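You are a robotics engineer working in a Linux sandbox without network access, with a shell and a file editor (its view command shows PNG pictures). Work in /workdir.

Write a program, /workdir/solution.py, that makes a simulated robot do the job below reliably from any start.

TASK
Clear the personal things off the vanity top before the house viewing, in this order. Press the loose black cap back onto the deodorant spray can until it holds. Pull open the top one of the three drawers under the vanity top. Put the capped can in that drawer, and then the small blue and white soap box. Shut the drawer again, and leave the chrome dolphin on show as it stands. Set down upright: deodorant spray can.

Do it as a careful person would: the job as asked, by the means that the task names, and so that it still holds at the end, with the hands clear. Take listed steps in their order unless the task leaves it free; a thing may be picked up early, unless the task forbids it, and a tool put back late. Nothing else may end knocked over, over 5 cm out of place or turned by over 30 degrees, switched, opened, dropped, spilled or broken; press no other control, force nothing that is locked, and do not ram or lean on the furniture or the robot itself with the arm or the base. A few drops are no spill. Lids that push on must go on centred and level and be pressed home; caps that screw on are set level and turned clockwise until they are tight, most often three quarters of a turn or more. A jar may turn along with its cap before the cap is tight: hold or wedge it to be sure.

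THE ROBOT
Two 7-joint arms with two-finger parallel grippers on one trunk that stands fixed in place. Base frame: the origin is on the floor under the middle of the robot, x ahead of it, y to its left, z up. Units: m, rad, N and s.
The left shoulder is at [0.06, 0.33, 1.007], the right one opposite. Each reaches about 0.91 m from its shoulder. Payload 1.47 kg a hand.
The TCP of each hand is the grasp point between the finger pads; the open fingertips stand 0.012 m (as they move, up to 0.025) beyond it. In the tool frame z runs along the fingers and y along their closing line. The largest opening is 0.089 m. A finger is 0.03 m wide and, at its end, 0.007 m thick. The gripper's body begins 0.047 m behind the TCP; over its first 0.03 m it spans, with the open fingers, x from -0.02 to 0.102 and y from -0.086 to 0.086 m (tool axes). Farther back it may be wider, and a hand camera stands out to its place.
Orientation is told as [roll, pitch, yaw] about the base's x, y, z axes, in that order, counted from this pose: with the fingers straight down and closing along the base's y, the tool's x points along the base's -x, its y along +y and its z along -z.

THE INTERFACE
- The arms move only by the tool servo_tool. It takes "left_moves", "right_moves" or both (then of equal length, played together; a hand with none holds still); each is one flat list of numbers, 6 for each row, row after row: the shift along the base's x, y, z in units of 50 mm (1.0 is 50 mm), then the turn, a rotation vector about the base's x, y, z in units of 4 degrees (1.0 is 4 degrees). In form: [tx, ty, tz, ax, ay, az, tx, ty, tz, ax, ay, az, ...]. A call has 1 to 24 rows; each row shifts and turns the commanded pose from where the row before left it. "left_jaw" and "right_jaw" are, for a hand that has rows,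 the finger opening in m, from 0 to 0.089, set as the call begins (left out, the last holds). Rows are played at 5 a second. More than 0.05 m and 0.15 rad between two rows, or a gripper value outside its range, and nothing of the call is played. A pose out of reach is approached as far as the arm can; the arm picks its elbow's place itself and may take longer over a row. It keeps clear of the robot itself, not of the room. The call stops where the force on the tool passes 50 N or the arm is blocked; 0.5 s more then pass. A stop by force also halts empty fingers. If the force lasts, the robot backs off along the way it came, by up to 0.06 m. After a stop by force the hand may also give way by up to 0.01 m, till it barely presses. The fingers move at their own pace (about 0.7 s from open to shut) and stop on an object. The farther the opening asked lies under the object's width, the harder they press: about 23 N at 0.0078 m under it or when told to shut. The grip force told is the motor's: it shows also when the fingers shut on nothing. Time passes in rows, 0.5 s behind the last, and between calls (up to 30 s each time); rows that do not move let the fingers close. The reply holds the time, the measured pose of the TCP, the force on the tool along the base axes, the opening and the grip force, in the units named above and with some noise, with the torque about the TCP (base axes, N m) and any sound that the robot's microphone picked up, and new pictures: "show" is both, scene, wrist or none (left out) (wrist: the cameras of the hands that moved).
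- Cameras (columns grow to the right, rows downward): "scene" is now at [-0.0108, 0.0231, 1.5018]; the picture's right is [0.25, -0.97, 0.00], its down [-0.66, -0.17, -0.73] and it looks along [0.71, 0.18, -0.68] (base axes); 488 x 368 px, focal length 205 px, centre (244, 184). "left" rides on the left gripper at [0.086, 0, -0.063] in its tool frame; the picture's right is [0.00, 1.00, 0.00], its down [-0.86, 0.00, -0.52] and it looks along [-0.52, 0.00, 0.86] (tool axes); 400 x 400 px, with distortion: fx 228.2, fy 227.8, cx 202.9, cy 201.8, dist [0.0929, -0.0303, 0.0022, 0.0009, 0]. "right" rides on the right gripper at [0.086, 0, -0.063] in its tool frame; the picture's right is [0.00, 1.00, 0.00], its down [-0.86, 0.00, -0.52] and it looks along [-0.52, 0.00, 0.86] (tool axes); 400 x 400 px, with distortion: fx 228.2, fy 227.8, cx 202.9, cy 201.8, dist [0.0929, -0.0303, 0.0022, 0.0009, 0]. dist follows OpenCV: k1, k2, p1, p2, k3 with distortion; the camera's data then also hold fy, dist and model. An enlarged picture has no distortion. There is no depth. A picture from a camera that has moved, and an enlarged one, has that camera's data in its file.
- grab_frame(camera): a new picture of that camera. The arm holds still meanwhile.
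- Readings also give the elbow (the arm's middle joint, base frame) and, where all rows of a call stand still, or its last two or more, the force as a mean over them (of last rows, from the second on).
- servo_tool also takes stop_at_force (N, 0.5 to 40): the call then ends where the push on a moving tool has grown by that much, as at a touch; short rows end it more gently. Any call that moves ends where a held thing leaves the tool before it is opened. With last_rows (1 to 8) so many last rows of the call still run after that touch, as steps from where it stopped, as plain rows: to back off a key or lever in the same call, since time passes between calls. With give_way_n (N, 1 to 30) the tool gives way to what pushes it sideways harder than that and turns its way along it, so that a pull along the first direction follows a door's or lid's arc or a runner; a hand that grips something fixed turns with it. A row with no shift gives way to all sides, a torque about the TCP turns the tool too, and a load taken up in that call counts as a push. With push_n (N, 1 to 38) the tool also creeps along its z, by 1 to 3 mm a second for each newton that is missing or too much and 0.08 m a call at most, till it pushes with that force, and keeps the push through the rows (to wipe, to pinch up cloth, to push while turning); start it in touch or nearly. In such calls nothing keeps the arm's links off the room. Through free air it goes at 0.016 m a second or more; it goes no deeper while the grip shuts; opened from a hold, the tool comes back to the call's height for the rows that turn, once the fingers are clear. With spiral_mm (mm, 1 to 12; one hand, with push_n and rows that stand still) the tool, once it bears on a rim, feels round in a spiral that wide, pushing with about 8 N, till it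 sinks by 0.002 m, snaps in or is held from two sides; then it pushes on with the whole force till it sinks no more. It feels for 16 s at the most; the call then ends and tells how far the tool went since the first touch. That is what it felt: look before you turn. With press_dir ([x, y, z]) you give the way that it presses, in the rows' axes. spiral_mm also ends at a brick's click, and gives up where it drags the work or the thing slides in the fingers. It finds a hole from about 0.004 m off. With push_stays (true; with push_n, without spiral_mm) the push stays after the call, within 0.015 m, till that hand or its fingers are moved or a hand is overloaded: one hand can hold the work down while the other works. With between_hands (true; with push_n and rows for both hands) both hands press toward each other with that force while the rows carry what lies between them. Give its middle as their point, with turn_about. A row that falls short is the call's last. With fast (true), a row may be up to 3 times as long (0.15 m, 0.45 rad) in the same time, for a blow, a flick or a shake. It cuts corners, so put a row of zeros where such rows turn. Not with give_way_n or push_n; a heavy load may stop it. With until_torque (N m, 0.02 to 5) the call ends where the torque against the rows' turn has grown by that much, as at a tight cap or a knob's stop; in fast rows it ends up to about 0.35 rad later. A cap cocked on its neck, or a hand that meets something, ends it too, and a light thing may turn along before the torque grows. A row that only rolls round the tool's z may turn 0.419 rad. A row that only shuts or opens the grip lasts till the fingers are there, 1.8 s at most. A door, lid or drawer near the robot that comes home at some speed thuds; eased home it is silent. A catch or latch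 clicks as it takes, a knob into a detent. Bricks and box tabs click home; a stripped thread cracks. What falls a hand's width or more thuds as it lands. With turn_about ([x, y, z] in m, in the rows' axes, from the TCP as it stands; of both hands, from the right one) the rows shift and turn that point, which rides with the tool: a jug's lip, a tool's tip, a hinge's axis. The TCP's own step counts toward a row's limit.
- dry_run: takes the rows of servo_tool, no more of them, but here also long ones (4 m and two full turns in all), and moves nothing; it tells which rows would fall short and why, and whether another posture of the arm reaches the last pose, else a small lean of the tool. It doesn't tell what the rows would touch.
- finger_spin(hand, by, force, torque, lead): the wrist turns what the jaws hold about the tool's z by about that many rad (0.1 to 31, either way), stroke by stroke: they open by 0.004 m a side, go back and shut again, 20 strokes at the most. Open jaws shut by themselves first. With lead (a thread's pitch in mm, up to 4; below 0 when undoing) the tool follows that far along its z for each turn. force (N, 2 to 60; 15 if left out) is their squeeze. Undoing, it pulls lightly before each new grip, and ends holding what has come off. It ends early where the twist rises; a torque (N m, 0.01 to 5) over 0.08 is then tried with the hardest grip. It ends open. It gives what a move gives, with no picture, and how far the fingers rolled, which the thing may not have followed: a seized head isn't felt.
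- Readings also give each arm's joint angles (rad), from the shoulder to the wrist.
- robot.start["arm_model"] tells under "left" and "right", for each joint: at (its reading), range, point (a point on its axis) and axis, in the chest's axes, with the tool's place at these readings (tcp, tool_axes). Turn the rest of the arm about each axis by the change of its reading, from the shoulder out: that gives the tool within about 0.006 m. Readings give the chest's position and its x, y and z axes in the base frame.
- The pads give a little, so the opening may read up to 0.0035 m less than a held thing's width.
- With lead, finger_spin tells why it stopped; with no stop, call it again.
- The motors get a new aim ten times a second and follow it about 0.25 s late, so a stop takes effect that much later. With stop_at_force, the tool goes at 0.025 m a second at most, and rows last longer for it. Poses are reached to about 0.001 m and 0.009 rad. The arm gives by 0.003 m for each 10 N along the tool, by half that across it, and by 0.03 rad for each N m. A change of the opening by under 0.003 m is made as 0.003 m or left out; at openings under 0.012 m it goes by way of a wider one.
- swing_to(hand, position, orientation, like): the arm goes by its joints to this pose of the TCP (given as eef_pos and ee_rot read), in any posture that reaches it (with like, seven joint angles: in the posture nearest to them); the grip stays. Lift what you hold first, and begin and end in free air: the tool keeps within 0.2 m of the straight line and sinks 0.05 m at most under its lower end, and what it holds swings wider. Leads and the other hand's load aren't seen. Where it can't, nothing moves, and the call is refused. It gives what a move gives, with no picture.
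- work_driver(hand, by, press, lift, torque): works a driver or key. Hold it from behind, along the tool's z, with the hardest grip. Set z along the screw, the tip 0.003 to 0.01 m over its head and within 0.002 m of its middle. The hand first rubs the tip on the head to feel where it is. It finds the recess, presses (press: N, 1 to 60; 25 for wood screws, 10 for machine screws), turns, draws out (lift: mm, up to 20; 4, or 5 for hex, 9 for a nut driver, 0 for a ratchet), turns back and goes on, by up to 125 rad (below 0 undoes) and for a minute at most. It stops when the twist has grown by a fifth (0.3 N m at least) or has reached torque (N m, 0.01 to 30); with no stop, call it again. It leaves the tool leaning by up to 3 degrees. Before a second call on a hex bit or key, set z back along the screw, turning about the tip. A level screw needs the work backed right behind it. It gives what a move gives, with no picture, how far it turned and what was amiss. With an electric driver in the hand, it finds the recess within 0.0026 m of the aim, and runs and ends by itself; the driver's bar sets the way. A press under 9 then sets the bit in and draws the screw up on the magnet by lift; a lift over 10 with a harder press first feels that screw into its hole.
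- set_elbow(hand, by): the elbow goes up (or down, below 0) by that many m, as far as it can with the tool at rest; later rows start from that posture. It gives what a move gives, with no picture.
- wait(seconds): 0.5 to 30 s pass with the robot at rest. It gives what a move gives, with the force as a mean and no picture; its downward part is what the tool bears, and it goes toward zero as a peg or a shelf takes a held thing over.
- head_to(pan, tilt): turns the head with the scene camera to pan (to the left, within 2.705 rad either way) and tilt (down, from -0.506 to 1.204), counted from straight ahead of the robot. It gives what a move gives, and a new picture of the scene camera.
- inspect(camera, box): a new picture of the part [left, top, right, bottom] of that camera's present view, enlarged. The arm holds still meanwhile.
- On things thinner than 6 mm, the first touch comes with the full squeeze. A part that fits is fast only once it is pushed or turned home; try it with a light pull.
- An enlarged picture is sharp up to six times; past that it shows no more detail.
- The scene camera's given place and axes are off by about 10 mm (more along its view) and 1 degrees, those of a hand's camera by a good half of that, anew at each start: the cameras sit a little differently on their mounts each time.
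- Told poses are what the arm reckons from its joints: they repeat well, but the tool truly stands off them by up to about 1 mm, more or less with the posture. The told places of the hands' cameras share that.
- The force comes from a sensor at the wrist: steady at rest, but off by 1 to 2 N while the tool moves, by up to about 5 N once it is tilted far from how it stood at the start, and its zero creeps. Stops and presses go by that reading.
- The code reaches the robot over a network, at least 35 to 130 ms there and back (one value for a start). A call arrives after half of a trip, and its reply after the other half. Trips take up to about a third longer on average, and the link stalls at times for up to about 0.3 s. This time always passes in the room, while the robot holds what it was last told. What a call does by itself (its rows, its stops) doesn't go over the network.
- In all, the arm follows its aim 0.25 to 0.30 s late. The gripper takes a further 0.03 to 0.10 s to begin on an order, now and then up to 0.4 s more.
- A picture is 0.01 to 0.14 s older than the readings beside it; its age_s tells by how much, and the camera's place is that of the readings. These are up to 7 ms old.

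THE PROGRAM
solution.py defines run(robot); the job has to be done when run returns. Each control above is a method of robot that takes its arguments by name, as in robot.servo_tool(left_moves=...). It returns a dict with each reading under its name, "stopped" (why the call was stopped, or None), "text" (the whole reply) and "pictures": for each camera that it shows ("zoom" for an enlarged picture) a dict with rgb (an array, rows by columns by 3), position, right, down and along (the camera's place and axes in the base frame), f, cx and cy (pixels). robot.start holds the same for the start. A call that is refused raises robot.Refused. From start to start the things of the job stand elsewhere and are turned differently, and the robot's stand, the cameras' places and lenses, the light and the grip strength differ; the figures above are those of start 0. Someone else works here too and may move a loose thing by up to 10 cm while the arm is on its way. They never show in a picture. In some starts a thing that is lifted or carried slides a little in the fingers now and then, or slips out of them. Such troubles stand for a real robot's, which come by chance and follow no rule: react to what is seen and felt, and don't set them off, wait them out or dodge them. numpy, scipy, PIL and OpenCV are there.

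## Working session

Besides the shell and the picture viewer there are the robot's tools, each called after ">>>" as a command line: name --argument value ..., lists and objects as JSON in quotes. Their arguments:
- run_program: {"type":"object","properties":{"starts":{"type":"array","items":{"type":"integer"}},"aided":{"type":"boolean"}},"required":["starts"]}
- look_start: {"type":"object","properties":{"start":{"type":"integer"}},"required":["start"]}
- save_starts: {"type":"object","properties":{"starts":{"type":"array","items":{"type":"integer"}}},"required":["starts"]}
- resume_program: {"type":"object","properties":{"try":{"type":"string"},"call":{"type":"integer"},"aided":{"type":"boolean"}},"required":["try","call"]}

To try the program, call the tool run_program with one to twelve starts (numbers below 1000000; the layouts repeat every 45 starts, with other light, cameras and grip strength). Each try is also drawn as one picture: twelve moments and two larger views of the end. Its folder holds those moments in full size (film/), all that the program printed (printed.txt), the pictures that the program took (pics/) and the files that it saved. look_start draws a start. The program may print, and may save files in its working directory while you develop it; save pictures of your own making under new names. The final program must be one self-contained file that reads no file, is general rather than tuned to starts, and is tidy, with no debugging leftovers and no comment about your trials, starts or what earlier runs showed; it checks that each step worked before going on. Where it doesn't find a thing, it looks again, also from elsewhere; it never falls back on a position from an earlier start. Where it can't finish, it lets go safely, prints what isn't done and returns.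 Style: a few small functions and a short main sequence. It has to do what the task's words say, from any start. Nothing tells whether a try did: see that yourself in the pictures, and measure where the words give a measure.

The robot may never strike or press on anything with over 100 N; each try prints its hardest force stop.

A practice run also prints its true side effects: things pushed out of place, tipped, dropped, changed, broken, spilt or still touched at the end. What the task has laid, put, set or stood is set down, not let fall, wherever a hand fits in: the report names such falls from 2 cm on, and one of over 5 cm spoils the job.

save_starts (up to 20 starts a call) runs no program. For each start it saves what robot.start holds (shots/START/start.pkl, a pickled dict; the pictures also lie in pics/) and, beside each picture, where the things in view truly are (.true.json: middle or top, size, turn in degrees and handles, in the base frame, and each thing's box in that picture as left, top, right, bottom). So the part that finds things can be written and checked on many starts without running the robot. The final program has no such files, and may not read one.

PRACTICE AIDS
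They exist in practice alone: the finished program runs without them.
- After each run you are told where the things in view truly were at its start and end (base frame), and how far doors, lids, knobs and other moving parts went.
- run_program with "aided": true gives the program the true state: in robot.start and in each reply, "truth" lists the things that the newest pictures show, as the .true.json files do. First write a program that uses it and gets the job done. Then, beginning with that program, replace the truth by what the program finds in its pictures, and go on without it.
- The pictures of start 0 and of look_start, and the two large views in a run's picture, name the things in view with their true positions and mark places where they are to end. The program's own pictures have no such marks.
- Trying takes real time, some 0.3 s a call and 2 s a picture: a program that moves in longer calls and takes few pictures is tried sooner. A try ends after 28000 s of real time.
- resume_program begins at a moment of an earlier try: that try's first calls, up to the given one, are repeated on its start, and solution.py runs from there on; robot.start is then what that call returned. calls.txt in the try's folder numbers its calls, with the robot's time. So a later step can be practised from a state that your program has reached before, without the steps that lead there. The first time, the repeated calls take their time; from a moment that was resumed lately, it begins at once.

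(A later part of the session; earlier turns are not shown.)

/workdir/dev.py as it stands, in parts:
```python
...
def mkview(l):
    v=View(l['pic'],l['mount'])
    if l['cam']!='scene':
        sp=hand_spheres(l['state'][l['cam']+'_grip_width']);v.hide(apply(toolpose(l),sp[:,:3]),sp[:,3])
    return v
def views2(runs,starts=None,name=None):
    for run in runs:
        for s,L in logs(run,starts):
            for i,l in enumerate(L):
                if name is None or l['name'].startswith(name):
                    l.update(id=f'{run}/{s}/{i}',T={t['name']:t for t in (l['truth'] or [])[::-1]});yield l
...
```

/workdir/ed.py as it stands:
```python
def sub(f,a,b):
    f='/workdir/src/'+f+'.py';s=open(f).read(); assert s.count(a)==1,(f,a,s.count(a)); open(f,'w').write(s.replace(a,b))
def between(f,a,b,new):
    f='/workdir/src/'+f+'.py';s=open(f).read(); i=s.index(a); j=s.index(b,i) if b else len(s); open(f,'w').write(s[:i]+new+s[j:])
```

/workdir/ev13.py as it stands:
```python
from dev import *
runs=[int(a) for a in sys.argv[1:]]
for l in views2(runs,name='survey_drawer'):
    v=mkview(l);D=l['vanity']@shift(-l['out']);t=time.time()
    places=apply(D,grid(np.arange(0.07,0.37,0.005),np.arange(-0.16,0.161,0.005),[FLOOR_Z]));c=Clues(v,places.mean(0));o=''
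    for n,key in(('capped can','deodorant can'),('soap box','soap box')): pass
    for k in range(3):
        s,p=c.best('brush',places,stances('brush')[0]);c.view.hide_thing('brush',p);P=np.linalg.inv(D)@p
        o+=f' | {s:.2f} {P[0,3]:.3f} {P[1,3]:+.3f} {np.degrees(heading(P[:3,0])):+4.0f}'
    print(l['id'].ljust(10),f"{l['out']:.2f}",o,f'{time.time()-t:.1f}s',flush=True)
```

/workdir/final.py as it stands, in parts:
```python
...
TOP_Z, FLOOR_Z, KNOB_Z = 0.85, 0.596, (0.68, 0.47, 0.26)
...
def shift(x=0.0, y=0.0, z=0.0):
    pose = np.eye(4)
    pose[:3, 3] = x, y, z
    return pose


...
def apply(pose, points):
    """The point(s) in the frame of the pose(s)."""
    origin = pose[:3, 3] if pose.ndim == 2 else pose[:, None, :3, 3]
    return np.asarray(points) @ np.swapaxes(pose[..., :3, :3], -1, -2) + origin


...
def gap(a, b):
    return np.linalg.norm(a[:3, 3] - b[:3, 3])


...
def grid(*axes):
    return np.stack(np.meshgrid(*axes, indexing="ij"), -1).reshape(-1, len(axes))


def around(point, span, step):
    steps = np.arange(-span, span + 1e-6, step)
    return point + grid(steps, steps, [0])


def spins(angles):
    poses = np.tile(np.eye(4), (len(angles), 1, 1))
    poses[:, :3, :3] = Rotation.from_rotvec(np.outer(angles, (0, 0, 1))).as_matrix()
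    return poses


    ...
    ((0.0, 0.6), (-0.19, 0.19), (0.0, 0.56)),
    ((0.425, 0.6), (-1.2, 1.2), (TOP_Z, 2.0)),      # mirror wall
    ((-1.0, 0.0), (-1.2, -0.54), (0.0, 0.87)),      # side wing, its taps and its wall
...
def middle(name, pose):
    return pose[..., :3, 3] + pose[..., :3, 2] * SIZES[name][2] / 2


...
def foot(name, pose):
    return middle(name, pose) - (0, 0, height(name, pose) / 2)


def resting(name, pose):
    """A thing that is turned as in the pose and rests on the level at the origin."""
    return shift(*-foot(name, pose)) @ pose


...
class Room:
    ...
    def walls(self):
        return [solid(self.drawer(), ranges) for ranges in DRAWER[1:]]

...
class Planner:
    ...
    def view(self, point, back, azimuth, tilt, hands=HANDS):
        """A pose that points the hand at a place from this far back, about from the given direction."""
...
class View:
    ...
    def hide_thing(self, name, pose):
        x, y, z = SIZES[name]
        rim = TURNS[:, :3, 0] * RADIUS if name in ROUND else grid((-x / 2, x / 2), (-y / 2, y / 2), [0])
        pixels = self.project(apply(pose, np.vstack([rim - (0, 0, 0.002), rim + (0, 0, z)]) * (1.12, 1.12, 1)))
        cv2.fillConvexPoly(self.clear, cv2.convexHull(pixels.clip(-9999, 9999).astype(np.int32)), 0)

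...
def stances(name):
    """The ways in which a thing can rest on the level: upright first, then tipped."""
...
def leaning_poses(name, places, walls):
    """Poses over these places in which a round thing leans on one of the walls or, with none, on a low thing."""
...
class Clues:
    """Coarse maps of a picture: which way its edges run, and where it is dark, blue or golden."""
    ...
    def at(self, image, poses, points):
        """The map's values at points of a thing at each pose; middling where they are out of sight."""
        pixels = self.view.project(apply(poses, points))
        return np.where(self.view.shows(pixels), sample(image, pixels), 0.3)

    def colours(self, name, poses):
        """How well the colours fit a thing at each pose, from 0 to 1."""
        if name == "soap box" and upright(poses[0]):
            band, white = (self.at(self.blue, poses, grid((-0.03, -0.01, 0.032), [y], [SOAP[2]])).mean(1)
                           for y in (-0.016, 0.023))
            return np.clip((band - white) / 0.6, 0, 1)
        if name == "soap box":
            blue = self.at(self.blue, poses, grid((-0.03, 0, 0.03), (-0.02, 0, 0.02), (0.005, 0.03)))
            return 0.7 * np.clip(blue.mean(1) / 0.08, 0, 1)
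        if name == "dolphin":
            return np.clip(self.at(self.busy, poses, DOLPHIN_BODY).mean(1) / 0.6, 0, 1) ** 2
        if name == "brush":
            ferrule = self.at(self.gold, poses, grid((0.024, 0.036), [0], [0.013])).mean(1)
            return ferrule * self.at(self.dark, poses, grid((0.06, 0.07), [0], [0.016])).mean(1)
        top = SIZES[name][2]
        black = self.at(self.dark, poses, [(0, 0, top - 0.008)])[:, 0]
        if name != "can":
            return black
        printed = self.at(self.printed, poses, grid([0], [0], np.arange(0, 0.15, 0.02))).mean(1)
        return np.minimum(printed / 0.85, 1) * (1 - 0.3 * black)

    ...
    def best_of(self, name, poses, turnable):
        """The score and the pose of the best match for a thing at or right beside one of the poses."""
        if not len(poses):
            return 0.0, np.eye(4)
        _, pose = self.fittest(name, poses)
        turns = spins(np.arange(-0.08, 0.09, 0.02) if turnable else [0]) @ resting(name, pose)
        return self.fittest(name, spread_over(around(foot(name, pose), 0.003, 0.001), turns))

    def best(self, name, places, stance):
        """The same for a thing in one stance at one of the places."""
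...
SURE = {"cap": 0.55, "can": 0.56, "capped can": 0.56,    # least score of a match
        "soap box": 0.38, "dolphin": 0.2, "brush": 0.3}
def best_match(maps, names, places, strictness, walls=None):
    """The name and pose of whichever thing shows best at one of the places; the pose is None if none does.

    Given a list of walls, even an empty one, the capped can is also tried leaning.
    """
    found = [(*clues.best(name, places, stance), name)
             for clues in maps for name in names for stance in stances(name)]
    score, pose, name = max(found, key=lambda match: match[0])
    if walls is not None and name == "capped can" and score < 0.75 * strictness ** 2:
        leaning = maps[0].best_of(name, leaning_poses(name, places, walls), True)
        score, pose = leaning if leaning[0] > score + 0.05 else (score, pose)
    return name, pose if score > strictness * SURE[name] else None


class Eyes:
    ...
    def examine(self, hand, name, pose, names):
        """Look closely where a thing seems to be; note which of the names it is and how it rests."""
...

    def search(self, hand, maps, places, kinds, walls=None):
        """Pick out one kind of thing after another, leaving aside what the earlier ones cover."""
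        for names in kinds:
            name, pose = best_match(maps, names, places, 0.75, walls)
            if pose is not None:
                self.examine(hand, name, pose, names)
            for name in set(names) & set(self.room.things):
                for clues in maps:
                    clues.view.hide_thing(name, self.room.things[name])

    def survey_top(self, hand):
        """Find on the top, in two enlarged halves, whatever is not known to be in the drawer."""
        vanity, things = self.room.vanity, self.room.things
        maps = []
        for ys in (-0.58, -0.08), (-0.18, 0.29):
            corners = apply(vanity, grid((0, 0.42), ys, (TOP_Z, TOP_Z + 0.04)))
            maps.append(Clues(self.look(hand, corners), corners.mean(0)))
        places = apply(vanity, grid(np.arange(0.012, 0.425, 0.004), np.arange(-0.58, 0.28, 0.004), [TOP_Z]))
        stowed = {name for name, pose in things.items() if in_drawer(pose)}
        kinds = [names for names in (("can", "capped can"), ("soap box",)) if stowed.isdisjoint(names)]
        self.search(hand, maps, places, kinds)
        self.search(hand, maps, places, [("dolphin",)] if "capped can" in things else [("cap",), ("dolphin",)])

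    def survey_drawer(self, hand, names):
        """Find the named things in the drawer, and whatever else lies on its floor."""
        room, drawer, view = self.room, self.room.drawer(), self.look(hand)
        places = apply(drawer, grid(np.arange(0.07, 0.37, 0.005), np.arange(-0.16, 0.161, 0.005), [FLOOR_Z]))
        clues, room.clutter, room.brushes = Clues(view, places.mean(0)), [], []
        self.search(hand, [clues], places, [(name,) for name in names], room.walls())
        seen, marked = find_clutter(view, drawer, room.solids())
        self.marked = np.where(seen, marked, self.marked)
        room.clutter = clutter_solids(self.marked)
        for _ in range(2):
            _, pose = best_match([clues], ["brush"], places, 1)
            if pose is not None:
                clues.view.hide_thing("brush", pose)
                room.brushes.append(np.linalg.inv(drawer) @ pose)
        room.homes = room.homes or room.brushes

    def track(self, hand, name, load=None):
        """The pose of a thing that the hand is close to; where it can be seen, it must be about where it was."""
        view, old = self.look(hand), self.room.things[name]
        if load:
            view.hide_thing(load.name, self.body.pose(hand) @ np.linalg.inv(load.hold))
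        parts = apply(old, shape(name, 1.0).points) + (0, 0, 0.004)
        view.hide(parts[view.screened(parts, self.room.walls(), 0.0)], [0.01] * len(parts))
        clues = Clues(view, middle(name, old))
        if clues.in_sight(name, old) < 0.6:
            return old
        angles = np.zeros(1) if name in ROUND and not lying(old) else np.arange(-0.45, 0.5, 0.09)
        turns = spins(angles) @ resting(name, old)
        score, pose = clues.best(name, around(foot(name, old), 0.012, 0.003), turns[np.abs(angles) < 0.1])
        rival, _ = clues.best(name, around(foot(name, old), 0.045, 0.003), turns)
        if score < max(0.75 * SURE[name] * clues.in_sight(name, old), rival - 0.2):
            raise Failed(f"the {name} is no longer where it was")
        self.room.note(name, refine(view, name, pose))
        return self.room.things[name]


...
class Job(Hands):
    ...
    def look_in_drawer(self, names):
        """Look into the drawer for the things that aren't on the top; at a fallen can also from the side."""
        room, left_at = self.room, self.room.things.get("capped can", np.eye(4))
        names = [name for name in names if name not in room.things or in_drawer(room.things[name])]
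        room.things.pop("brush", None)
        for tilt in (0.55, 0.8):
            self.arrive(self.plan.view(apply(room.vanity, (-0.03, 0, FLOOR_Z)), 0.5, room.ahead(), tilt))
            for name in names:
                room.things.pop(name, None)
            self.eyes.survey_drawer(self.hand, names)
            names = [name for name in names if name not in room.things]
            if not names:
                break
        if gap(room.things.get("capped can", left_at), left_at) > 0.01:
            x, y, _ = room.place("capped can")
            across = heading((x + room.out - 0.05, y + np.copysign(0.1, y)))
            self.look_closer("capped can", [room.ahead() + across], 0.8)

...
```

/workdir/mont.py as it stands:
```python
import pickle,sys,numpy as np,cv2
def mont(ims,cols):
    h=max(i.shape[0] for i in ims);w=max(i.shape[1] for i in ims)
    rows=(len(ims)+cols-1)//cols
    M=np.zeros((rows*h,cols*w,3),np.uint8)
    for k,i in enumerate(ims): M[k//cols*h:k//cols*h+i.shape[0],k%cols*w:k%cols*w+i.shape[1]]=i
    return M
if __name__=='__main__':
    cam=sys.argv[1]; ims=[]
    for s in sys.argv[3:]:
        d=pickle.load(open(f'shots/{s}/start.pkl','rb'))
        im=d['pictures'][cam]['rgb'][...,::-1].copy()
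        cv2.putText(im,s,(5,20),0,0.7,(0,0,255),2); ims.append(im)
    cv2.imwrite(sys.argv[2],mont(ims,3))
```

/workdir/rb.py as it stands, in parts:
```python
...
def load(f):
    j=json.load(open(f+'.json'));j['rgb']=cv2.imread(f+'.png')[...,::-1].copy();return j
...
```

```bash
cd /workdir && export OMP_NUM_THREADS=1 OPENBLAS_NUM_THREADS=1 && cat dev.py | head -60; (timeout 400 python ev13.py 42 > o1.txt 2>&1; tail -70 o1.txt)
```

```text
import pickle,glob,sys,os,time,json
exec(''.join(open(f'/workdir/src/{f}.py').read() for f in('a_base','b_arm','c_room','d_plan','e_body','f_see','f_find','f_eyes','g_job')))
from mont import mont
def logs(run,starts=None):
    for f in sorted(glob.glob(f'/workdir/runs/{run:03d}_start*/log.pkl'),key=lambda f:int(f.split('start')[1].split('/')[0])):
        s=int(f.split('start')[1].split('/')[0])
        if starts is None or s in starts: yield s,pickle.load(open(f,'rb'))
def toolpose(l):
    h=l['cam'];p=shift(*l['state'][h+'_eef_pos']);p[:3,:3]=Rotation.from_euler('xyz',l['state'][h+'_ee_rot']).as_matrix();return p@DOWN
def mounts(L,n=4):
    M={}
    for l in L:
        h=l['cam']
        if h!='scene' and l['pic']['f']<245 and l['state'][h+'_grip_width']>.088 and len(M.setdefault(h,[]))<n:
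            M[h].append(measure_mount(View(l['pic']),toolpose(l)))
    return {h:moved(np.average([m[0] for m in ms],0,[m[1]**-4 for m in ms])) for h,ms in M.items()},M
def views(runs,starts=None):
    for run in runs:
        for s,L in logs(run,starts):
            f=f'/workdir/runs/{run:03d}_start{s}/mounts.pkl'
            if not os.path.exists(f): pickle.dump(mounts(L)[0],open(f,'wb'))
            M=pickle.load(open(f,'rb'))
            for i,l in enumerate(L):
                if l['cam']=='scene' or l['cam'] in M:
                    l.update(id=f'{run}/{s}/{i}',mount=M.get(l['cam'],np.eye(4)),T={t['name']:t for t in (l['truth'] or [])[::-1]});yield l
def mkview(l):
    v=View(l['pic'],l['mount'])
    if l['cam']!='scene':
        sp=hand_spheres(l['state'][l['cam']+'_grip_width']);v.hide(apply(toolpose(l),sp[:,:3]),sp[:,3])
    return v
def views2(runs,starts=None,name=None):
    for run in runs:
        for s,L in logs(run,starts):
            for i,l in enumerate(L):
                if name is None or l['name'].startswith(name):
                    l.update(id=f'{run}/{s}/{i}',T={t['name']:t for t in (l['truth'] or [])[::-1]});yield l
def draw(v,im,name,P,col=(0,0,255)):
    sp,E=face_camera(v,name,P[None]);px,n,ln=v.outline(E,sp[0])
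    for p,a,ok in zip(px,ln,v.shows(px)):
        if a>0 and abs(p).max()<9999: cv2.circle(im,(p-.5).round().astype(int).tolist(),1,col if ok else (255,200,0),-1)
def bgr(l,txt=''):
    im=l['pic']['rgb'][...,::-1].copy();cv2.putText(im,l['id']+' '+l['name']+' '+txt,(5,15),0,.5,(0,0,255));return im
42/13/126  0.27  | 0.62 0.278 -0.041   -1 | 0.60 0.295 -0.126   -6 | 0.07 0.295 -0.040  +11 0.7s
42/13/133  0.27  | 0.62 0.277 -0.041   -1 | 0.61 0.296 -0.126   -6 | 0.08 0.314 -0.129  -16 0.7s
42/13/140  0.27  | 0.62 0.277 -0.041   -1 | 0.60 0.296 -0.126   -6 | 0.07 0.314 -0.131  -17 0.6s
42/13/147  0.27  | 0.64 0.277 -0.041   -1 | 0.61 0.296 -0.126   -6 | 0.08 0.292 -0.041  +10 0.5s
42/13/154  0.27  | 0.65 0.277 -0.041   -1 | 0.62 0.296 -0.126   -6 | 0.07 0.293 -0.044  -10 0.6s
42/13/161  0.27  | 0.65 0.277 -0.041   -1 | 0.61 0.296 -0.126   -6 | 0.08 0.289 -0.040  +10 0.6s
42/13/168  0.27  | 0.61 0.277 -0.041   -1 | 0.59 0.296 -0.126   -6 | 0.08 0.290 -0.039   +8 0.6s
42/13/175  0.27  | 0.63 0.277 -0.041   -1 | 0.60 0.296 -0.126   -6 | 0.07 0.312 -0.129  -17 0.6s
42/13/182  0.27  | 0.64 0.277 -0.041   -1 | 0.62 0.296 -0.126   -6 | 0.07 0.293 -0.041  +10 0.5s
42/13/189  0.27  | 0.63 0.277 -0.041   -1 | 0.60 0.296 -0.126   -6 | 0.09 0.273 -0.032   +1 0.6s
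42/13/196  0.27  | 0.65 0.277 -0.041   -1 | 0.60 0.296 -0.126   -6 | 0.07 0.288 -0.041  +10 0.6s
42/13/209  0.27  | 0.62 0.277 -0.041   -1 | 0.62 0.296 -0.126   -6 | 0.07 0.279 -0.041  +10 0.6s
42/13/216  0.27  | 0.63 0.277 -0.041   -1 | 0.60 0.296 -0.126   -6 | 0.07 0.317 -0.131  -15 0.6s
42/13/223  0.27  | 0.65 0.277 -0.041   -1 | 0.61 0.296 -0.126   -6 | 0.08 0.287 -0.041  +10 0.6s
42/13/230  0.27  | 0.62 0.277 -0.041   -1 | 0.62 0.296 -0.126   -6 | 0.07 0.274 -0.041   +9 0.7s
42/13/237  0.27  | 0.61 0.278 -0.041   -1 | 0.62 0.296 -0.126   -6 | 0.08 0.284 -0.040  +10 0.7s
42/13/250  0.27  | 0.62 0.278 -0.041   -1 | 0.60 0.296 -0.126   -6 | 0.07 0.272 -0.038   +9 0.6s
42/13/263  0.27  | 0.65 0.277 -0.041   -1 | 0.59 0.296 -0.126   -6 | 0.08 0.287 -0.041  +10 0.6s
42/13/270  0.27  | 0.63 0.277 -0.041   -1 | 0.63 0.296 -0.126   -6 | 0.07 0.314 -0.130  -17 0.6s
42/13/277  0.27  | 0.60 0.277 -0.041   -1 | 0.61 0.296 -0.126   -6 | 0.08 0.294 -0.039  +10 0.6s
42/13/284  0.27  | 0.61 0.278 -0.040   -1 | 0.59 0.297 -0.126   -6 | 0.09 0.277 -0.031   -0 0.6s
42/13/291  0.27  | 0.63 0.277 -0.040   -1 | 0.61 0.296 -0.126   -6 | 0.07 0.286 -0.041  +10 0.5s
42/13/298  0.27  | 0.60 0.278 -0.040   -1 | 0.59 0.296 -0.125   -6 | 0.08 0.284 -0.039   +9 0.6s
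42/13/305  0.27  | 0.61 0.278 -0.041   -1 | 0.61 0.297 -0.126   -6 | 0.08 0.287 -0.041  +11 0.6s
42/13/312  0.27  | 0.60 0.277 -0.041   -1 | 0.60 0.296 -0.126   -6 | 0.08 0.285 -0.040   +9 0.7s
42/13/319  0.27  | 0.62 0.278 -0.040   -1 | 0.59 0.296 -0.126   -6 | 0.08 0.288 -0.041  +10 0.6s
42/13/325  0.27  | 0.63 0.278 -0.040   -1 | 0.61 0.296 -0.126   -6 | 0.08 0.276 -0.031   +1 0.6s
42/13/331  0.27  | 0.60 0.278 -0.040   -1 | 0.60 0.296 -0.126   -6 | 0.08 0.284 -0.039   +8 0.6s
42/13/337  0.27  | 0.63 0.278 -0.040   -1 | 0.61 0.296 -0.125   -6 | 0.10 0.274 -0.031   +1 0.6s
42/13/343  0.27  | 0.63 0.278 -0.040   -1 | 0.62 0.296 -0.125   -6 | 0.08 0.286 -0.042  +10 0.6s
42/13/349  0.27  | 0.62 0.277 -0.041   -1 | 0.60 0.296 -0.126   -6 | 0.07 0.276 -0.038   +9 0.5s
42/13/355  0.27  | 0.64 0.277 -0.041   -1 | 0.61 0.296 -0.126   -6 | 0.07 0.289 -0.041  +10 0.6s
42/13/361  0.27  | 0.62 0.276 -0.040   -1 | 0.61 0.296 -0.126   -6 | 0.09 0.272 -0.031   +1 0.7s
42/38/19   0.27  | 0.60 0.296 -0.125   -6 | 0.53 0.206 -0.041   -2 | 0.08 0.317 -0.109  -36 0.6s
42/38/23   0.27  | 0.62 0.295 -0.124   -6 | 0.43 0.186 -0.086  +10 | 0.08 0.198 -0.083   -1 0.7s
42/38/27   0.27  | 0.58 0.294 -0.125   -6 | 0.49 0.193 -0.040   -3 | 0.09 0.197 -0.047  +15 0.5s
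42/38/36   0.27  | 0.60 0.294 -0.125   -6 | 0.51 0.195 -0.040   -2 | 0.07 0.313 -0.119  -27 0.6s
42/38/41   0.27  | 0.58 0.294 -0.125   -6 | 0.52 0.193 -0.040   -2 | 0.07 0.307 -0.108  -36 0.6s
42/38/42   0.27  | 0.60 0.294 -0.125   -6 | 0.51 0.195 -0.040   -2 | 0.07 0.311 -0.117  -26 0.6s
42/38/51   0.27  | 0.65 0.294 -0.124   -6 | 0.51 0.194 -0.040   -2 | 0.09 0.201 -0.046  +14 0.6s
42/38/56   0.27  | 0.56 0.295 -0.125   -5 | 0.51 0.195 -0.040   -2 | 0.07 0.305 -0.114  -27 0.5s
42/38/65   0.27  | 0.59 0.294 -0.124   -6 | 0.50 0.195 -0.040   -2 | 0.10 0.198 -0.030   -1 0.5s
42/38/80   0.27  | 0.60 0.295 -0.124   -6 | 0.48 0.195 -0.040   -2 | 0.08 0.305 -0.136   -8 0.6s
42/38/95   0.27  | 0.60 0.295 -0.125   -5 | 0.48 0.194 -0.040   -2 | 0.09 0.203 -0.046  +14 0.6s
42/38/110  0.27  | 0.60 0.294 -0.125   -6 | 0.50 0.193 -0.040   -2 | 0.07 0.316 -0.121  -24 0.6s
42/38/125  0.27  | 0.62 0.294 -0.125   -6 | 0.49 0.195 -0.040   -2 | 0.08 0.310 -0.121  -27 0.6s
42/38/140  0.27  | 0.61 0.294 -0.125   -6 | 0.52 0.194 -0.040   -2 | 0.08 0.252 -0.117 -173 0.8s
42/38/142  0.27  | 0.60 0.294 -0.125   -6 | 0.52 0.196 -0.040   -3 | 0.08 0.200 -0.053  +21 0.7s
42/38/151  0.27  | 0.63 0.295 -0.125   -6 | 0.49 0.193 -0.040   -3 | 0.10 0.198 -0.053  +21 0.7s
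42/40/19   0.27  | 0.71 0.295 -0.125   -7 | 0.62 0.206 -0.042   -2 | 0.07 0.321 -0.110  -36 0.5s
42/40/23   0.27  | 0.70 0.296 -0.125   -7 | 0.54 0.190 +0.050  +34 | 0.09 0.199 +0.060  +45 0.6s
42/40/27   0.27  | 0.69 0.296 -0.125   -7 | 0.54 0.191 +0.050  +34 | 0.10 0.298 -0.117   -2 0.6s
42/40/31   0.27  | 0.71 0.296 -0.126   -5 | 0.61 0.209 -0.042   -2 | 0.13 0.218 -0.034   +1 0.6s
42/40/40   0.27  | 0.72 0.296 -0.125   -7 | 0.60 0.209 -0.042   -2 | 0.09 0.303 -0.118   -2 0.5s
42/40/41   0.27  | 0.65 0.213 -0.040   -2 | 0.62 0.300 -0.125   -7 | 0.07 0.305 -0.136   -8 0.5s
42/40/50   0.27  | 0.71 0.296 -0.125   -7 | 0.56 0.209 -0.042   -2 | 0.11 0.215 -0.033   -1 0.6s
42/40/55   0.27  | 0.70 0.295 -0.125   -7 | 0.59 0.210 -0.042   -1 | 0.09 0.304 -0.117   -2 0.6s
42/40/57   0.27  | 0.73 0.278 -0.033   -2 | 0.71 0.296 -0.125   -7 | 0.12 0.282 -0.024   -1 0.8s
42/40/61   0.27  | 0.74 0.278 -0.033   -2 | 0.69 0.297 -0.125   -7 | 0.10 0.282 -0.025   +0 0.7s
42/40/65   0.27  | 0.75 0.278 -0.033   -2 | 0.71 0.296 -0.125   -7 | 0.11 0.295 -0.025   -1 0.7s
42/40/69   0.27  | 0.71 0.278 -0.033   -2 | 0.70 0.296 -0.125   -7 | 0.11 0.293 -0.025   +0 0.6s
42/40/73   0.27  | 0.71 0.296 -0.125   -7 | 0.72 0.277 -0.033   -2 | 0.11 0.274 -0.025   +0 0.7s
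42/40/77   0.27  | 0.74 0.278 -0.033   -2 | 0.70 0.296 -0.125   -7 | 0.11 0.294 -0.025   -1 0.7s
42/40/86   0.27  | 0.74 0.296 -0.125   -5 | 0.70 0.278 -0.033   -2 | 0.12 0.275 -0.024   -1 0.7s
42/40/91   0.27  | 0.73 0.278 -0.033   -2 | 0.71 0.296 -0.125   -7 | 0.11 0.282 -0.024   -1 0.6s
42/40/92   0.27  | 0.61 0.301 -0.126   -7 | 0.63 0.283 -0.033   -2 | 0.11 0.286 -0.023   -1 0.6s
42/40/111  0.27  | 0.72 0.279 -0.033   -2 | 0.72 0.296 -0.125   -7 | 0.13 0.277 -0.024   -1 0.7s
42/40/112  0.27  | 0.61 0.283 -0.033   -2 | 0.60 0.301 -0.125   -7 | 0.10 0.278 -0.023   -1 0.6s
42/40/131  0.27  | 0.72 0.278 -0.033   -2 | 0.71 0.297 -0.126   -5 | 0.11 0.289 -0.024   +0 0.6s
42/40/132  0.27  | 0.59 0.301 -0.125   -7 | 0.63 0.283 -0.032   -2 | 0.10 0.311 -0.117   -3 0.5s
```

```bash
cd /workdir && export OMP_NUM_THREADS=1 OPENBLAS_NUM_THREADS=1 && cat > ev16.py <<'E'
from dev import *
variants={'old':(grid((0.024,0.036),[0],[0.013]),grid((0.06,0.07),[0],[0.016])),
 'top':(grid((0.024,0.036),[0],[0.02]),grid((0.06,0.07),[0],[0.03])),
 'mix':(grid((0.024,0.036),[0],[0.016]),grid((0.062,0.072),[0],[0.028])),
 'mix2':(grid((0.028,0.04),[0],[0.019]),grid((0.062,0.072),[0],[0.026]))}
old=Clues.colours
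n=0
for l in views2([42,41,40]):
    tr=l['name']=='track brush'
    if not tr and not(l['name'].startswith('survey_drawer') and (n:=n+1)%9==0): continue
    v=mkview(l);D=l['vanity']@shift(-l['out']);o=''
    for k,(F,H) in variants.items():
        Clues.colours=lambda s,name,poses:s.at(s.gold,poses,F).mean(1)*s.at(s.dark,poses,H).mean(1)
        if tr:
            P=l['things']['brush'];c=Clues(v,middle('brush',P))
            s,p=c.best('brush',around(foot('brush',P),.012,.003),spins(np.array([-.09,0,.09]))@resting('brush',P));o+=f' | {k} {s:.2f} {gap(p,P)*1e3:.0f}'
        else:
            places=apply(D,grid(np.arange(0.07,0.37,0.005),np.arange(-0.16,0.161,0.005),[FLOOR_Z]));c=Clues(v,places.mean(0));o+=' | '+k
            for _ in range(3):
                s,p=c.best('brush',places,stances('brush')[0]);c.view.hide_thing('brush',p);o+=f' {s:.2f}'
            v=mkview(l)
    print(l['id'].ljust(10),l['name'][:8],o,flush=True)
E
timeout 500 python ev16.py
```

```text
42/5/20    track br  | old 0.82 2 | top 0.82 2 | mix 0.82 2 | mix2 0.82 2
42/5/21    track br  | old 0.81 2 | top 0.79 2 | mix 0.80 2 | mix2 0.81 2
42/5/22    track br  | old 0.62 9 | top 0.41 5 | mix 0.53 14 | mix2 0.62 6
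42/5/24    track br  | old 0.70 4 | top 0.70 3 | mix 0.70 3 | mix2 0.71 3
42/5/25    track br  | old 0.72 3 | top 0.65 4 | mix 0.57 6 | mix2 0.61 5
42/5/26    track br  | old 0.40 1 | top 0.40 2 | mix 0.36 4 | mix2 0.37 3
42/5/42    track br  | old 0.80 2 | top 0.80 2 | mix 0.80 2 | mix2 0.81 2
42/5/44    track br  | old 0.64 15 | top 0.65 6 | mix 0.66 10 | mix2 0.67 10
42/5/45    track br  | old 0.47 15 | top 0.62 7 | mix 0.61 1 | mix2 0.61 3
42/5/46    track br  | old 0.07 8 | top 0.40 6 | mix 0.29 6 | mix2 0.36 6
42/5/48    track br  | old 0.58 13 | top 0.63 4 | mix 0.62 2 | mix2 0.63 3
42/5/49    track br  | old 0.48 15 | top 0.61 11 | mix 0.59 6 | mix2 0.60 1
42/5/50    track br  | old 0.07 11 | top 0.42 6 | mix 0.29 5 | mix2 0.36 6
42/5/52    track br  | old 0.63 15 | top 0.64 4 | mix 0.65 9 | mix2 0.66 9
42/5/53    track br  | old 0.47 15 | top 0.61 13 | mix 0.59 8 | mix2 0.60 10
42/5/54    track br  | old 0.06 5 | top 0.36 6 | mix 0.27 6 | mix2 0.33 6
42/5/55    survey_d  | old 0.71 0.64 0.11 | top 0.72 0.65 0.10 | mix 0.71 0.66 0.11 | mix2 0.72 0.64 0.10
42/5/56    track br  | old 0.60 12 | top 0.63 4 | mix 0.63 3 | mix2 0.65 4
42/5/57    track br  | old 0.45 15 | top 0.60 4 | mix 0.59 1 | mix2 0.60 1
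42/5/58    track br  | old 0.06 11 | top 0.37 6 | mix 0.24 2 | mix2 0.32 6
42/5/60    track br  | old 0.63 12 | top 0.65 9 | mix 0.66 9 | mix2 0.67 9
42/5/61    track br  | old 0.44 15 | top 0.61 6 | mix 0.59 1 | mix2 0.59 1
42/5/62    track br  | old 0.06 10 | top 0.37 7 | mix 0.24 5 | mix2 0.32 6
42/5/97    track br  | old 0.79 4 | top 0.75 3 | mix 0.78 4 | mix2 0.77 4
42/5/109   survey_d  | old 0.64 0.68 0.08 | top 0.64 0.70 0.10 | mix 0.64 0.69 0.10 | mix2 0.70 0.63 0.10
42/13/20   track br  | old 0.77 3 | top 0.76 2 | mix 0.76 2 | mix2 0.77 2
42/13/21   track br  | old 0.79 1 | top 0.77 1 | mix 0.77 1 | mix2 0.78 1
42/13/22   track br  | old 0.66 6 | top 0.65 1 | mix 0.65 1 | mix2 0.66 2
42/13/24   track br  | old 0.44 8 | top 0.39 10 | mix 0.38 12 | mix2 0.38 12
42/13/25   track br  | old 0.21 3 | top 0.21 3 | mix 0.21 3 | mix2 0.21 3
42/13/26   track br  | old 0.12 8 | top 0.12 8 | mix 0.12 8 | mix2 0.14 13
42/13/42   track br  | old 0.79 2 | top 0.80 2 | mix 0.80 2 | mix2 0.80 2
42/13/44   track br  | old 0.59 9 | top 0.60 6 | mix 0.61 6 | mix2 0.61 6
42/13/45   track br  | old 0.51 10 | top 0.57 8 | mix 0.58 7 | mix2 0.58 6
42/13/46   track br  | old 0.05 12 | top 0.38 4 | mix 0.26 3 | mix2 0.35 4
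42/13/48   track br  | old 0.59 10 | top 0.60 6 | mix 0.61 9 | mix2 0.61 6
42/13/49   track br  | old 0.47 11 | top 0.57 9 | mix 0.57 4 | mix2 0.57 4
42/13/50   track br  | old 0.08 6 | top 0.48 6 | mix 0.35 1 | mix2 0.45 4
42/13/52   track br  | old 0.61 11 | top 0.61 3 | mix 0.62 4 | mix2 0.62 4
42/13/53   track br  | old 0.51 13 | top 0.57 6 | mix 0.58 5 | mix2 0.59 4
42/13/54   track br  | old 0.04 7 | top 0.34 6 | mix 0.24 3 | mix2 0.32 4
42/13/55   survey_d  | old 0.64 0.63 0.08 | top 0.65 0.62 0.10 | mix 0.64 0.63 0.08 | mix2 0.65 0.63 0.10
42/13/56   track br  | old 0.62 8 | top 0.62 6 | mix 0.63 7 | mix2 0.62 6
42/13/57   track br  | old 0.51 13 | top 0.58 4 | mix 0.59 4 | mix2 0.59 4
42/13/58   track br  | old 0.06 7 | top 0.40 3 | mix 0.30 1 | mix2 0.38 3
42/13/60   track br  | old 0.61 11 | top 0.60 4 | mix 0.61 7 | mix2 0.62 6
42/13/61   track br  | old 0.50 11 | top 0.58 7 | mix 0.58 1 | mix2 0.58 0
42/13/62   track br  | old 0.06 6 | top 0.41 6 | mix 0.29 1 | mix2 0.38 4
42/13/126  survey_d  | old 0.62 0.60 0.07 | top 0.63 0.60 0.07 | mix 0.63 0.60 0.07 | mix2 0.63 0.60 0.07
42/13/189  survey_d  | old 0.63 0.60 0.09 | top 0.63 0.61 0.09 | mix 0.63 0.61 0.09 | mix2 0.63 0.60 0.09
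42/13/270  survey_d  | old 0.63 0.63 0.07 | top 0.64 0.62 0.07 | mix 0.64 0.63 0.07 | mix2 0.64 0.61 0.07
42/13/331  survey_d  | old 0.60 0.60 0.08 | top 0.61 0.59 0.08 | mix 0.61 0.60 0.08 | mix2 0.61 0.58 0.10
42/38/20   track br  | old 0.79 3 | top 0.78 2 | mix 0.78 2 | mix2 0.79 2
42/38/21   track br  | old 0.80 3 | top 0.80 1 | mix 0.80 1 | mix2 0.80 1
42/38/22   track br  | old 0.61 6 | top 0.63 8 | mix 0.64 7 | mix2 0.65 6
42/38/24   track br  | old 0.58 4 | top 0.58 4 | mix 0.59 4 | mix2 0.59 4
42/38/25   track br  | old 0.52 2 | top 0.53 2 | mix 0.52 2 | mix2 0.56 2
42/38/26   track br  | old 0.48 5 | top 0.36 3 | mix 0.39 9 | mix2 0.41 9
42/38/36   survey_d  | old 0.60 0.51 0.07 | top 0.51 0.60 0.10 | mix 0.61 0.51 0.08 | mix2 0.59 0.51 0.08
42/38/125  survey_d  | old 0.62 0.49 0.08 | top 0.62 0.50 0.09 | mix 0.62 0.49 0.08 | mix2 0.61 0.51 0.08
42/40/20   track br  | old 0.78 2 | top 0.78 2 | mix 0.78 2 | mix2 0.78 2
42/40/21   track br  | old 0.77 1 | top 0.77 0 | mix 0.77 0 | mix2 0.78 1
42/40/22   track br  | old 0.61 10 | top 0.37 13 | mix 0.39 9 | mix2 0.42 3
42/40/24   track br  | old 0.48 2 | top 0.45 4 | mix 0.40 6 | mix2 0.48 15
42/40/25   track br  | old 0.23 3 | top 0.23 3 | mix 0.23 3 | mix2 0.23 3
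42/40/26   track br  | old 0.14 8 | top 0.14 7 | mix 0.14 7 | mix2 0.14 7
42/40/28   track br  | old 0.50 12 | top 0.45 4 | mix 0.41 6 | mix2 0.42 6
42/40/29   track br  | old 0.22 3 | top 0.22 2 | mix 0.22 3 | mix2 0.22 3
42/40/30   track br  | old 0.15 8 | top 0.15 8 | mix 0.15 8 | mix2 0.15 8
42/40/41   survey_d  | old 0.65 0.62 0.07 | top 0.66 0.61 0.08 | mix 0.65 0.62 0.09 | mix2 0.66 0.60 0.07
42/40/56   track br  | old 0.79 3 | top 0.79 3 | mix 0.79 3 | mix2 0.79 3
42/40/58   track br  | old 0.61 14 | top 0.60 3 | mix 0.60 3 | mix2 0.62 6
42/40/59   track br  | old 0.45 13 | top 0.59 11 | mix 0.57 8 | mix2 0.59 10
42/40/60   track br  | old 0.06 16 | top 0.32 6 | mix 0.24 0 | mix2 0.32 5
42/40/62   track br  | old 0.61 13 | top 0.60 3 | mix 0.61 7 | mix2 0.63 7
42/40/63   track br  | old 0.44 15 | top 0.59 10 | mix 0.58 7 | mix2 0.59 9
42/40/64   track br  | old 0.08 16 | top 0.36 14 | mix 0.28 9 | mix2 0.37 12
42/40/66   track br  | old 0.61 12 | top 0.59 3 | mix 0.59 2 | mix2 0.61 6
42/40/67   track br  | old 0.45 12 | top 0.58 10 | mix 0.56 8 | mix2 0.59 9
42/40/68   track br  | old 0.07 14 | top 0.37 14 | mix 0.26 10 | mix2 0.35 13
42/40/70   track br  | old 0.61 13 | top 0.60 3 | mix 0.60 2 | mix2 0.61 6
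42/40/71   track br  | old 0.46 11 | top 0.57 11 | mix 0.56 7 | mix2 0.59 9
42/40/72   track br  | old 0.07 13 | top 0.34 14 | mix 0.26 7 | mix2 0.35 11
42/40/74   track br  | old 0.61 13 | top 0.60 2 | mix 0.60 1 | mix2 0.62 3
42/40/75   track br  | old 0.44 12 | top 0.57 11 | mix 0.56 8 | mix2 0.59 10
42/40/76   track br  | old 0.07 10 | top 0.37 14 | mix 0.26 9 | mix2 0.35 11
42/40/86   survey_d  | old 0.74 0.70 0.12 | top 0.73 0.71 0.12 | mix 0.73 0.70 0.12 | mix2 0.73 0.70 0.12
```

```bash
cd /workdir && cat > p.py <<'E'
from ed import *
sub('f_find','grid((0.024, 0.036), [0], [0.013])','grid((0.028, 0.04), [0], [0.019])')
sub('f_find','grid((0.06, 0.07), [0], [0.016])','grid((0.062, 0.072), [0], [0.026])')
sub('f_eyes','max(0.75 * SURE[name] * clues','max(0.6 * SURE[name] * clues')
sub('f_eyes','''    if walls is not None and name == "capped can" and score < 0.75 * strictness ** 2:
        leaning = maps[0].best_of(name, leaning_poses(name, places, walls), True)
        score, pose = leaning if leaning[0] > score + 0.05 else (score, pose)
''','''    if walls is not None and "capped can" in names and score < 0.75 * strictness ** 2:
        leaning = maps[0].best_of("capped can", leaning_poses("capped can", places, walls), True)
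        if leaning[0] > score + 0.05:
            (score, pose), name = leaning, "capped can"
''')
sub('f_eyes','''        kinds = [names for names in (("can", "capped can"), ("soap box",)) if stowed.isdisjoint(names)]
        self.search(hand, maps, places, kinds)
        self.search(hand, maps, places, [("dolphin",)] if "capped can" in things else [("cap",), ("dolphin",)])
''','''        for names in ("can", "capped can"), ("soap box",), ("cap",), ("dolphin",):
            if stowed.isdisjoint(names) and not ("cap" in names and "capped can" in things):
                self.search(hand, maps, places, names)
''')
between('f_eyes','    def search(','    def survey_top','''    def search(self, hand, maps, places, names, walls=None):
        """Pick out a thing that has one of the names; later searches leave aside what it covers."""
        name, pose = best_match(maps, names, places, 0.75, walls)
        if pose is not None:
            self.examine(hand, name, pose, names)
        for name in set(names) & set(self.room.things):
            for clues in maps:
                clues.view.hide_thing(name, self.room.things[name])

''')
sub('f_eyes','''        self.search(hand, [clues], places, [(name,) for name in names], room.walls())
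''','''        for name in names:
            self.search(hand, [clues], places, (name,), room.walls())
''')
sub('c_room','((0.425, 0.6), (-1.2, 1.2), (TOP_Z, 2.0)),      # mirror','((0.438, 0.6), (-1.2, 1.2), (TOP_Z, 2.0)),      # mirror')
sub('f_eyes','np.arange(0.012, 0.425, 0.004)','np.arange(0.012, 0.43, 0.004)')
E
python p.py; grep -n "t 1\|FAILED\|STOP" runs/042_start13/notes.txt | head -30; python - <<'E'
import pickle
L=pickle.load(open('/workdir/runs/042_start13/log.pkl','rb'))
print([(i,l['name']) for i,l in enumerate(L)][120:140])
E
```

```text
54:569 FAILED the brush is no longer where it was
58:605 FAILED the brush is no longer where it was
62:641 FAILED the brush is no longer where it was
66:678 FAILED the brush is no longer where it was
70:714 FAILED the brush is no longer where it was
114:1210 STOP stopped in row 24 (left hand): the arm was blocked (forearm on something outside); the commanded pose is now the measured one
420:4360 FAILED no way to reach it was found
428:4439 FAILED no way to reach it was found
436:4514 FAILED no way to reach it was found
444:4596 FAILED no way to reach it was found
452:4674 FAILED no way to reach it was found
460:4752 FAILED no way to reach it was found
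468:4829 FAILED no way to reach it was found
476:4902 FAILED no way to reach it was found
[(120, 'survey_top'), (121, 'survey_top'), (122, 'examine capped can'), (123, 'examine soap box'), (124, 'examine dolphin'), (125, 'track capped can'), (126, 'survey_drawer'), (127, 'survey_top'), (128, 'survey_top'), (129, 'examine capped can'), (130, 'examine soap box'), (131, 'examine dolphin'), (132, 'track capped can'), (133, 'survey_drawer'), (134, 'survey_top'), (135, 'survey_top'), (136, 'examine capped can'), (137, 'examine soap box'), (138, 'examine dolphin'), (139, 'track capped can')]
```

```bash
cd /workdir && cat mm.py; python mm.py 42 3 13 120,121,122,125,129,132 0.8; sed -n 105,150p runs/042_start13/notes.txt
```

```text
# mm.py RUN cols starts(comma) idx(comma) [scale]
import sys,pickle,cv2
from mont import mont
ims=[]
for s in sys.argv[3].split(','):
    L=pickle.load(open(f'runs/{int(sys.argv[1]):03d}_start{s}/log.pkl','rb'))
    for i in (range(len(L)) if sys.argv[4]=='all' else map(int,sys.argv[4].split(','))):
        im=L[i]['pic']['rgb'][...,::-1].copy()
        if len(sys.argv)>5: im=cv2.resize(im,None,fx=float(sys.argv[5]),fy=float(sys.argv[5]),interpolation=cv2.INTER_AREA)
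        cv2.putText(im,f"{s}/{i} {L[i]['name']}",(5,15),0,0.5,(0,0,255),1); ims.append(im)
cv2.imwrite('v/a.png',mont(ims,int(sys.argv[2])))
1133 #96 examine can -> capped can [ 0.399 -0.098  0.85 ] 0.0 0.61 err [-6.  6.] tilt 90
1133 #97 examine soap box -> soap box [0.182 0.134 0.85 ] 1.0 0.78 err [-1.  2.] tilt 0
1133 #98 examine dolphin -> dolphin [ 0.238 -0.289  0.85 ] 1.0 0.59 
1133 carry capped can None
1133 carry capped can None
1133 carry capped can None
1133 drag capped can ('left', 24.4, [-0.0])
1194 #99 track capped can -> capped can [ 0.403 -0.097  0.85 ] 0.0 0.57 err [-4. 10.] tilt 90
1204 lower -0.0007 [ 0.5  0.1 -0.7]
1210 STOP stopped in row 24 (left hand): the arm was blocked (forearm on something outside); the commanded pose is now the measured one
1210 push 5 [array([ 3.4,  0.7, -3.1])]
1244 #103 examine can -> can [ 0.405 -0.166  0.85 ] -0.0 0.58 err [ 16. -23.] tilt 90
1244 #104 examine soap box -> soap box [0.181 0.109 0.85 ] 1.0 0.79 err [-1.  2.] tilt 0
1244 #105 examine cap -> cap [ 0.419 -0.068  0.85 ] -0.0 0.57 
1244 #106 examine dolphin -> dolphin [ 0.237 -0.289  0.85 ] 1.0 0.6 
1294 #109 examine capped can -> capped can [ 0.411 -0.13   0.85 ] -0.0 0.68 err [-6.  7.] tilt 90
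1294 #110 examine soap box -> soap box [0.18  0.107 0.85 ] 1.0 0.8 err [-0.  0.] tilt 0
1294 #111 examine dolphin -> dolphin [ 0.237 -0.291  0.85 ] 1.0 0.59 
1294 carry capped can None
1294 carry capped can None
1294 carry capped can None
1294 drag capped can ('left', 28.4, [0.0])
1346 #112 track capped can -> capped can [ 0.415 -0.132  0.85 ] 0.0 0.66 err [-2.  9.] tilt 90
1357 lower -0.0017 [ 0.2 -1.  -1.7]
1361 push 5 [array([ 6.3, -1.3,  5.1])]
1393 #116 examine can -> can [ 0.391 -0.126  0.85 ] 0.0 0.57 err [ 17. -23.] tilt 90
1393 #117 examine soap box -> soap box [0.181 0.109 0.85 ] 1.0 0.79 err [-1.  2.] tilt 0
1393 #118 examine cap -> cap [ 0.397 -0.027  0.85 ] 0.0 0.58 
1393 #119 examine dolphin -> dolphin [ 0.236 -0.289  0.85 ] 1.0 0.59 
1444 #122 examine capped can -> capped can [ 0.395 -0.087  0.85 ] 0.0 0.65 err [-7.  7.] tilt 90
1444 #123 examine soap box -> soap box [0.18  0.106 0.85 ] 1.0 0.79 err [-0.  0.] tilt 0
1444 #124 examine dolphin -> dolphin [ 0.238 -0.291  0.85 ] 1.0 0.58 
1444 carry capped can None
1444 carry capped can None
1444 carry capped can None
1444 drag capped can ('left', 20.7, [-0.0])
1495 #125 track capped can -> capped can [ 0.399 -0.09   0.85 ] -0.0 0.77 err [-2.  8.] tilt 90
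1506 lower -0.002 [ 0.7  0.2 -2. ]
1511 push 5 [array([ 4.3,  0.8, -1.8])]
1512 push 5 [array([ 4.1,  0.9, -1.9])]
1543 #129 examine capped can -> capped can [ 0.406 -0.024  0.85 ] 0.0 0.6 err [-5.  6.] tilt 90
1543 #130 examine soap box -> soap box [0.181 0.109 0.85 ] 1.0 0.79 err [-1.  2.] tilt 0
1543 #131 examine dolphin -> dolphin [ 0.237 -0.289  0.85 ] 1.0 0.58 
1543 carry capped can None
1543 carry capped can None
1543 carry capped can None
```

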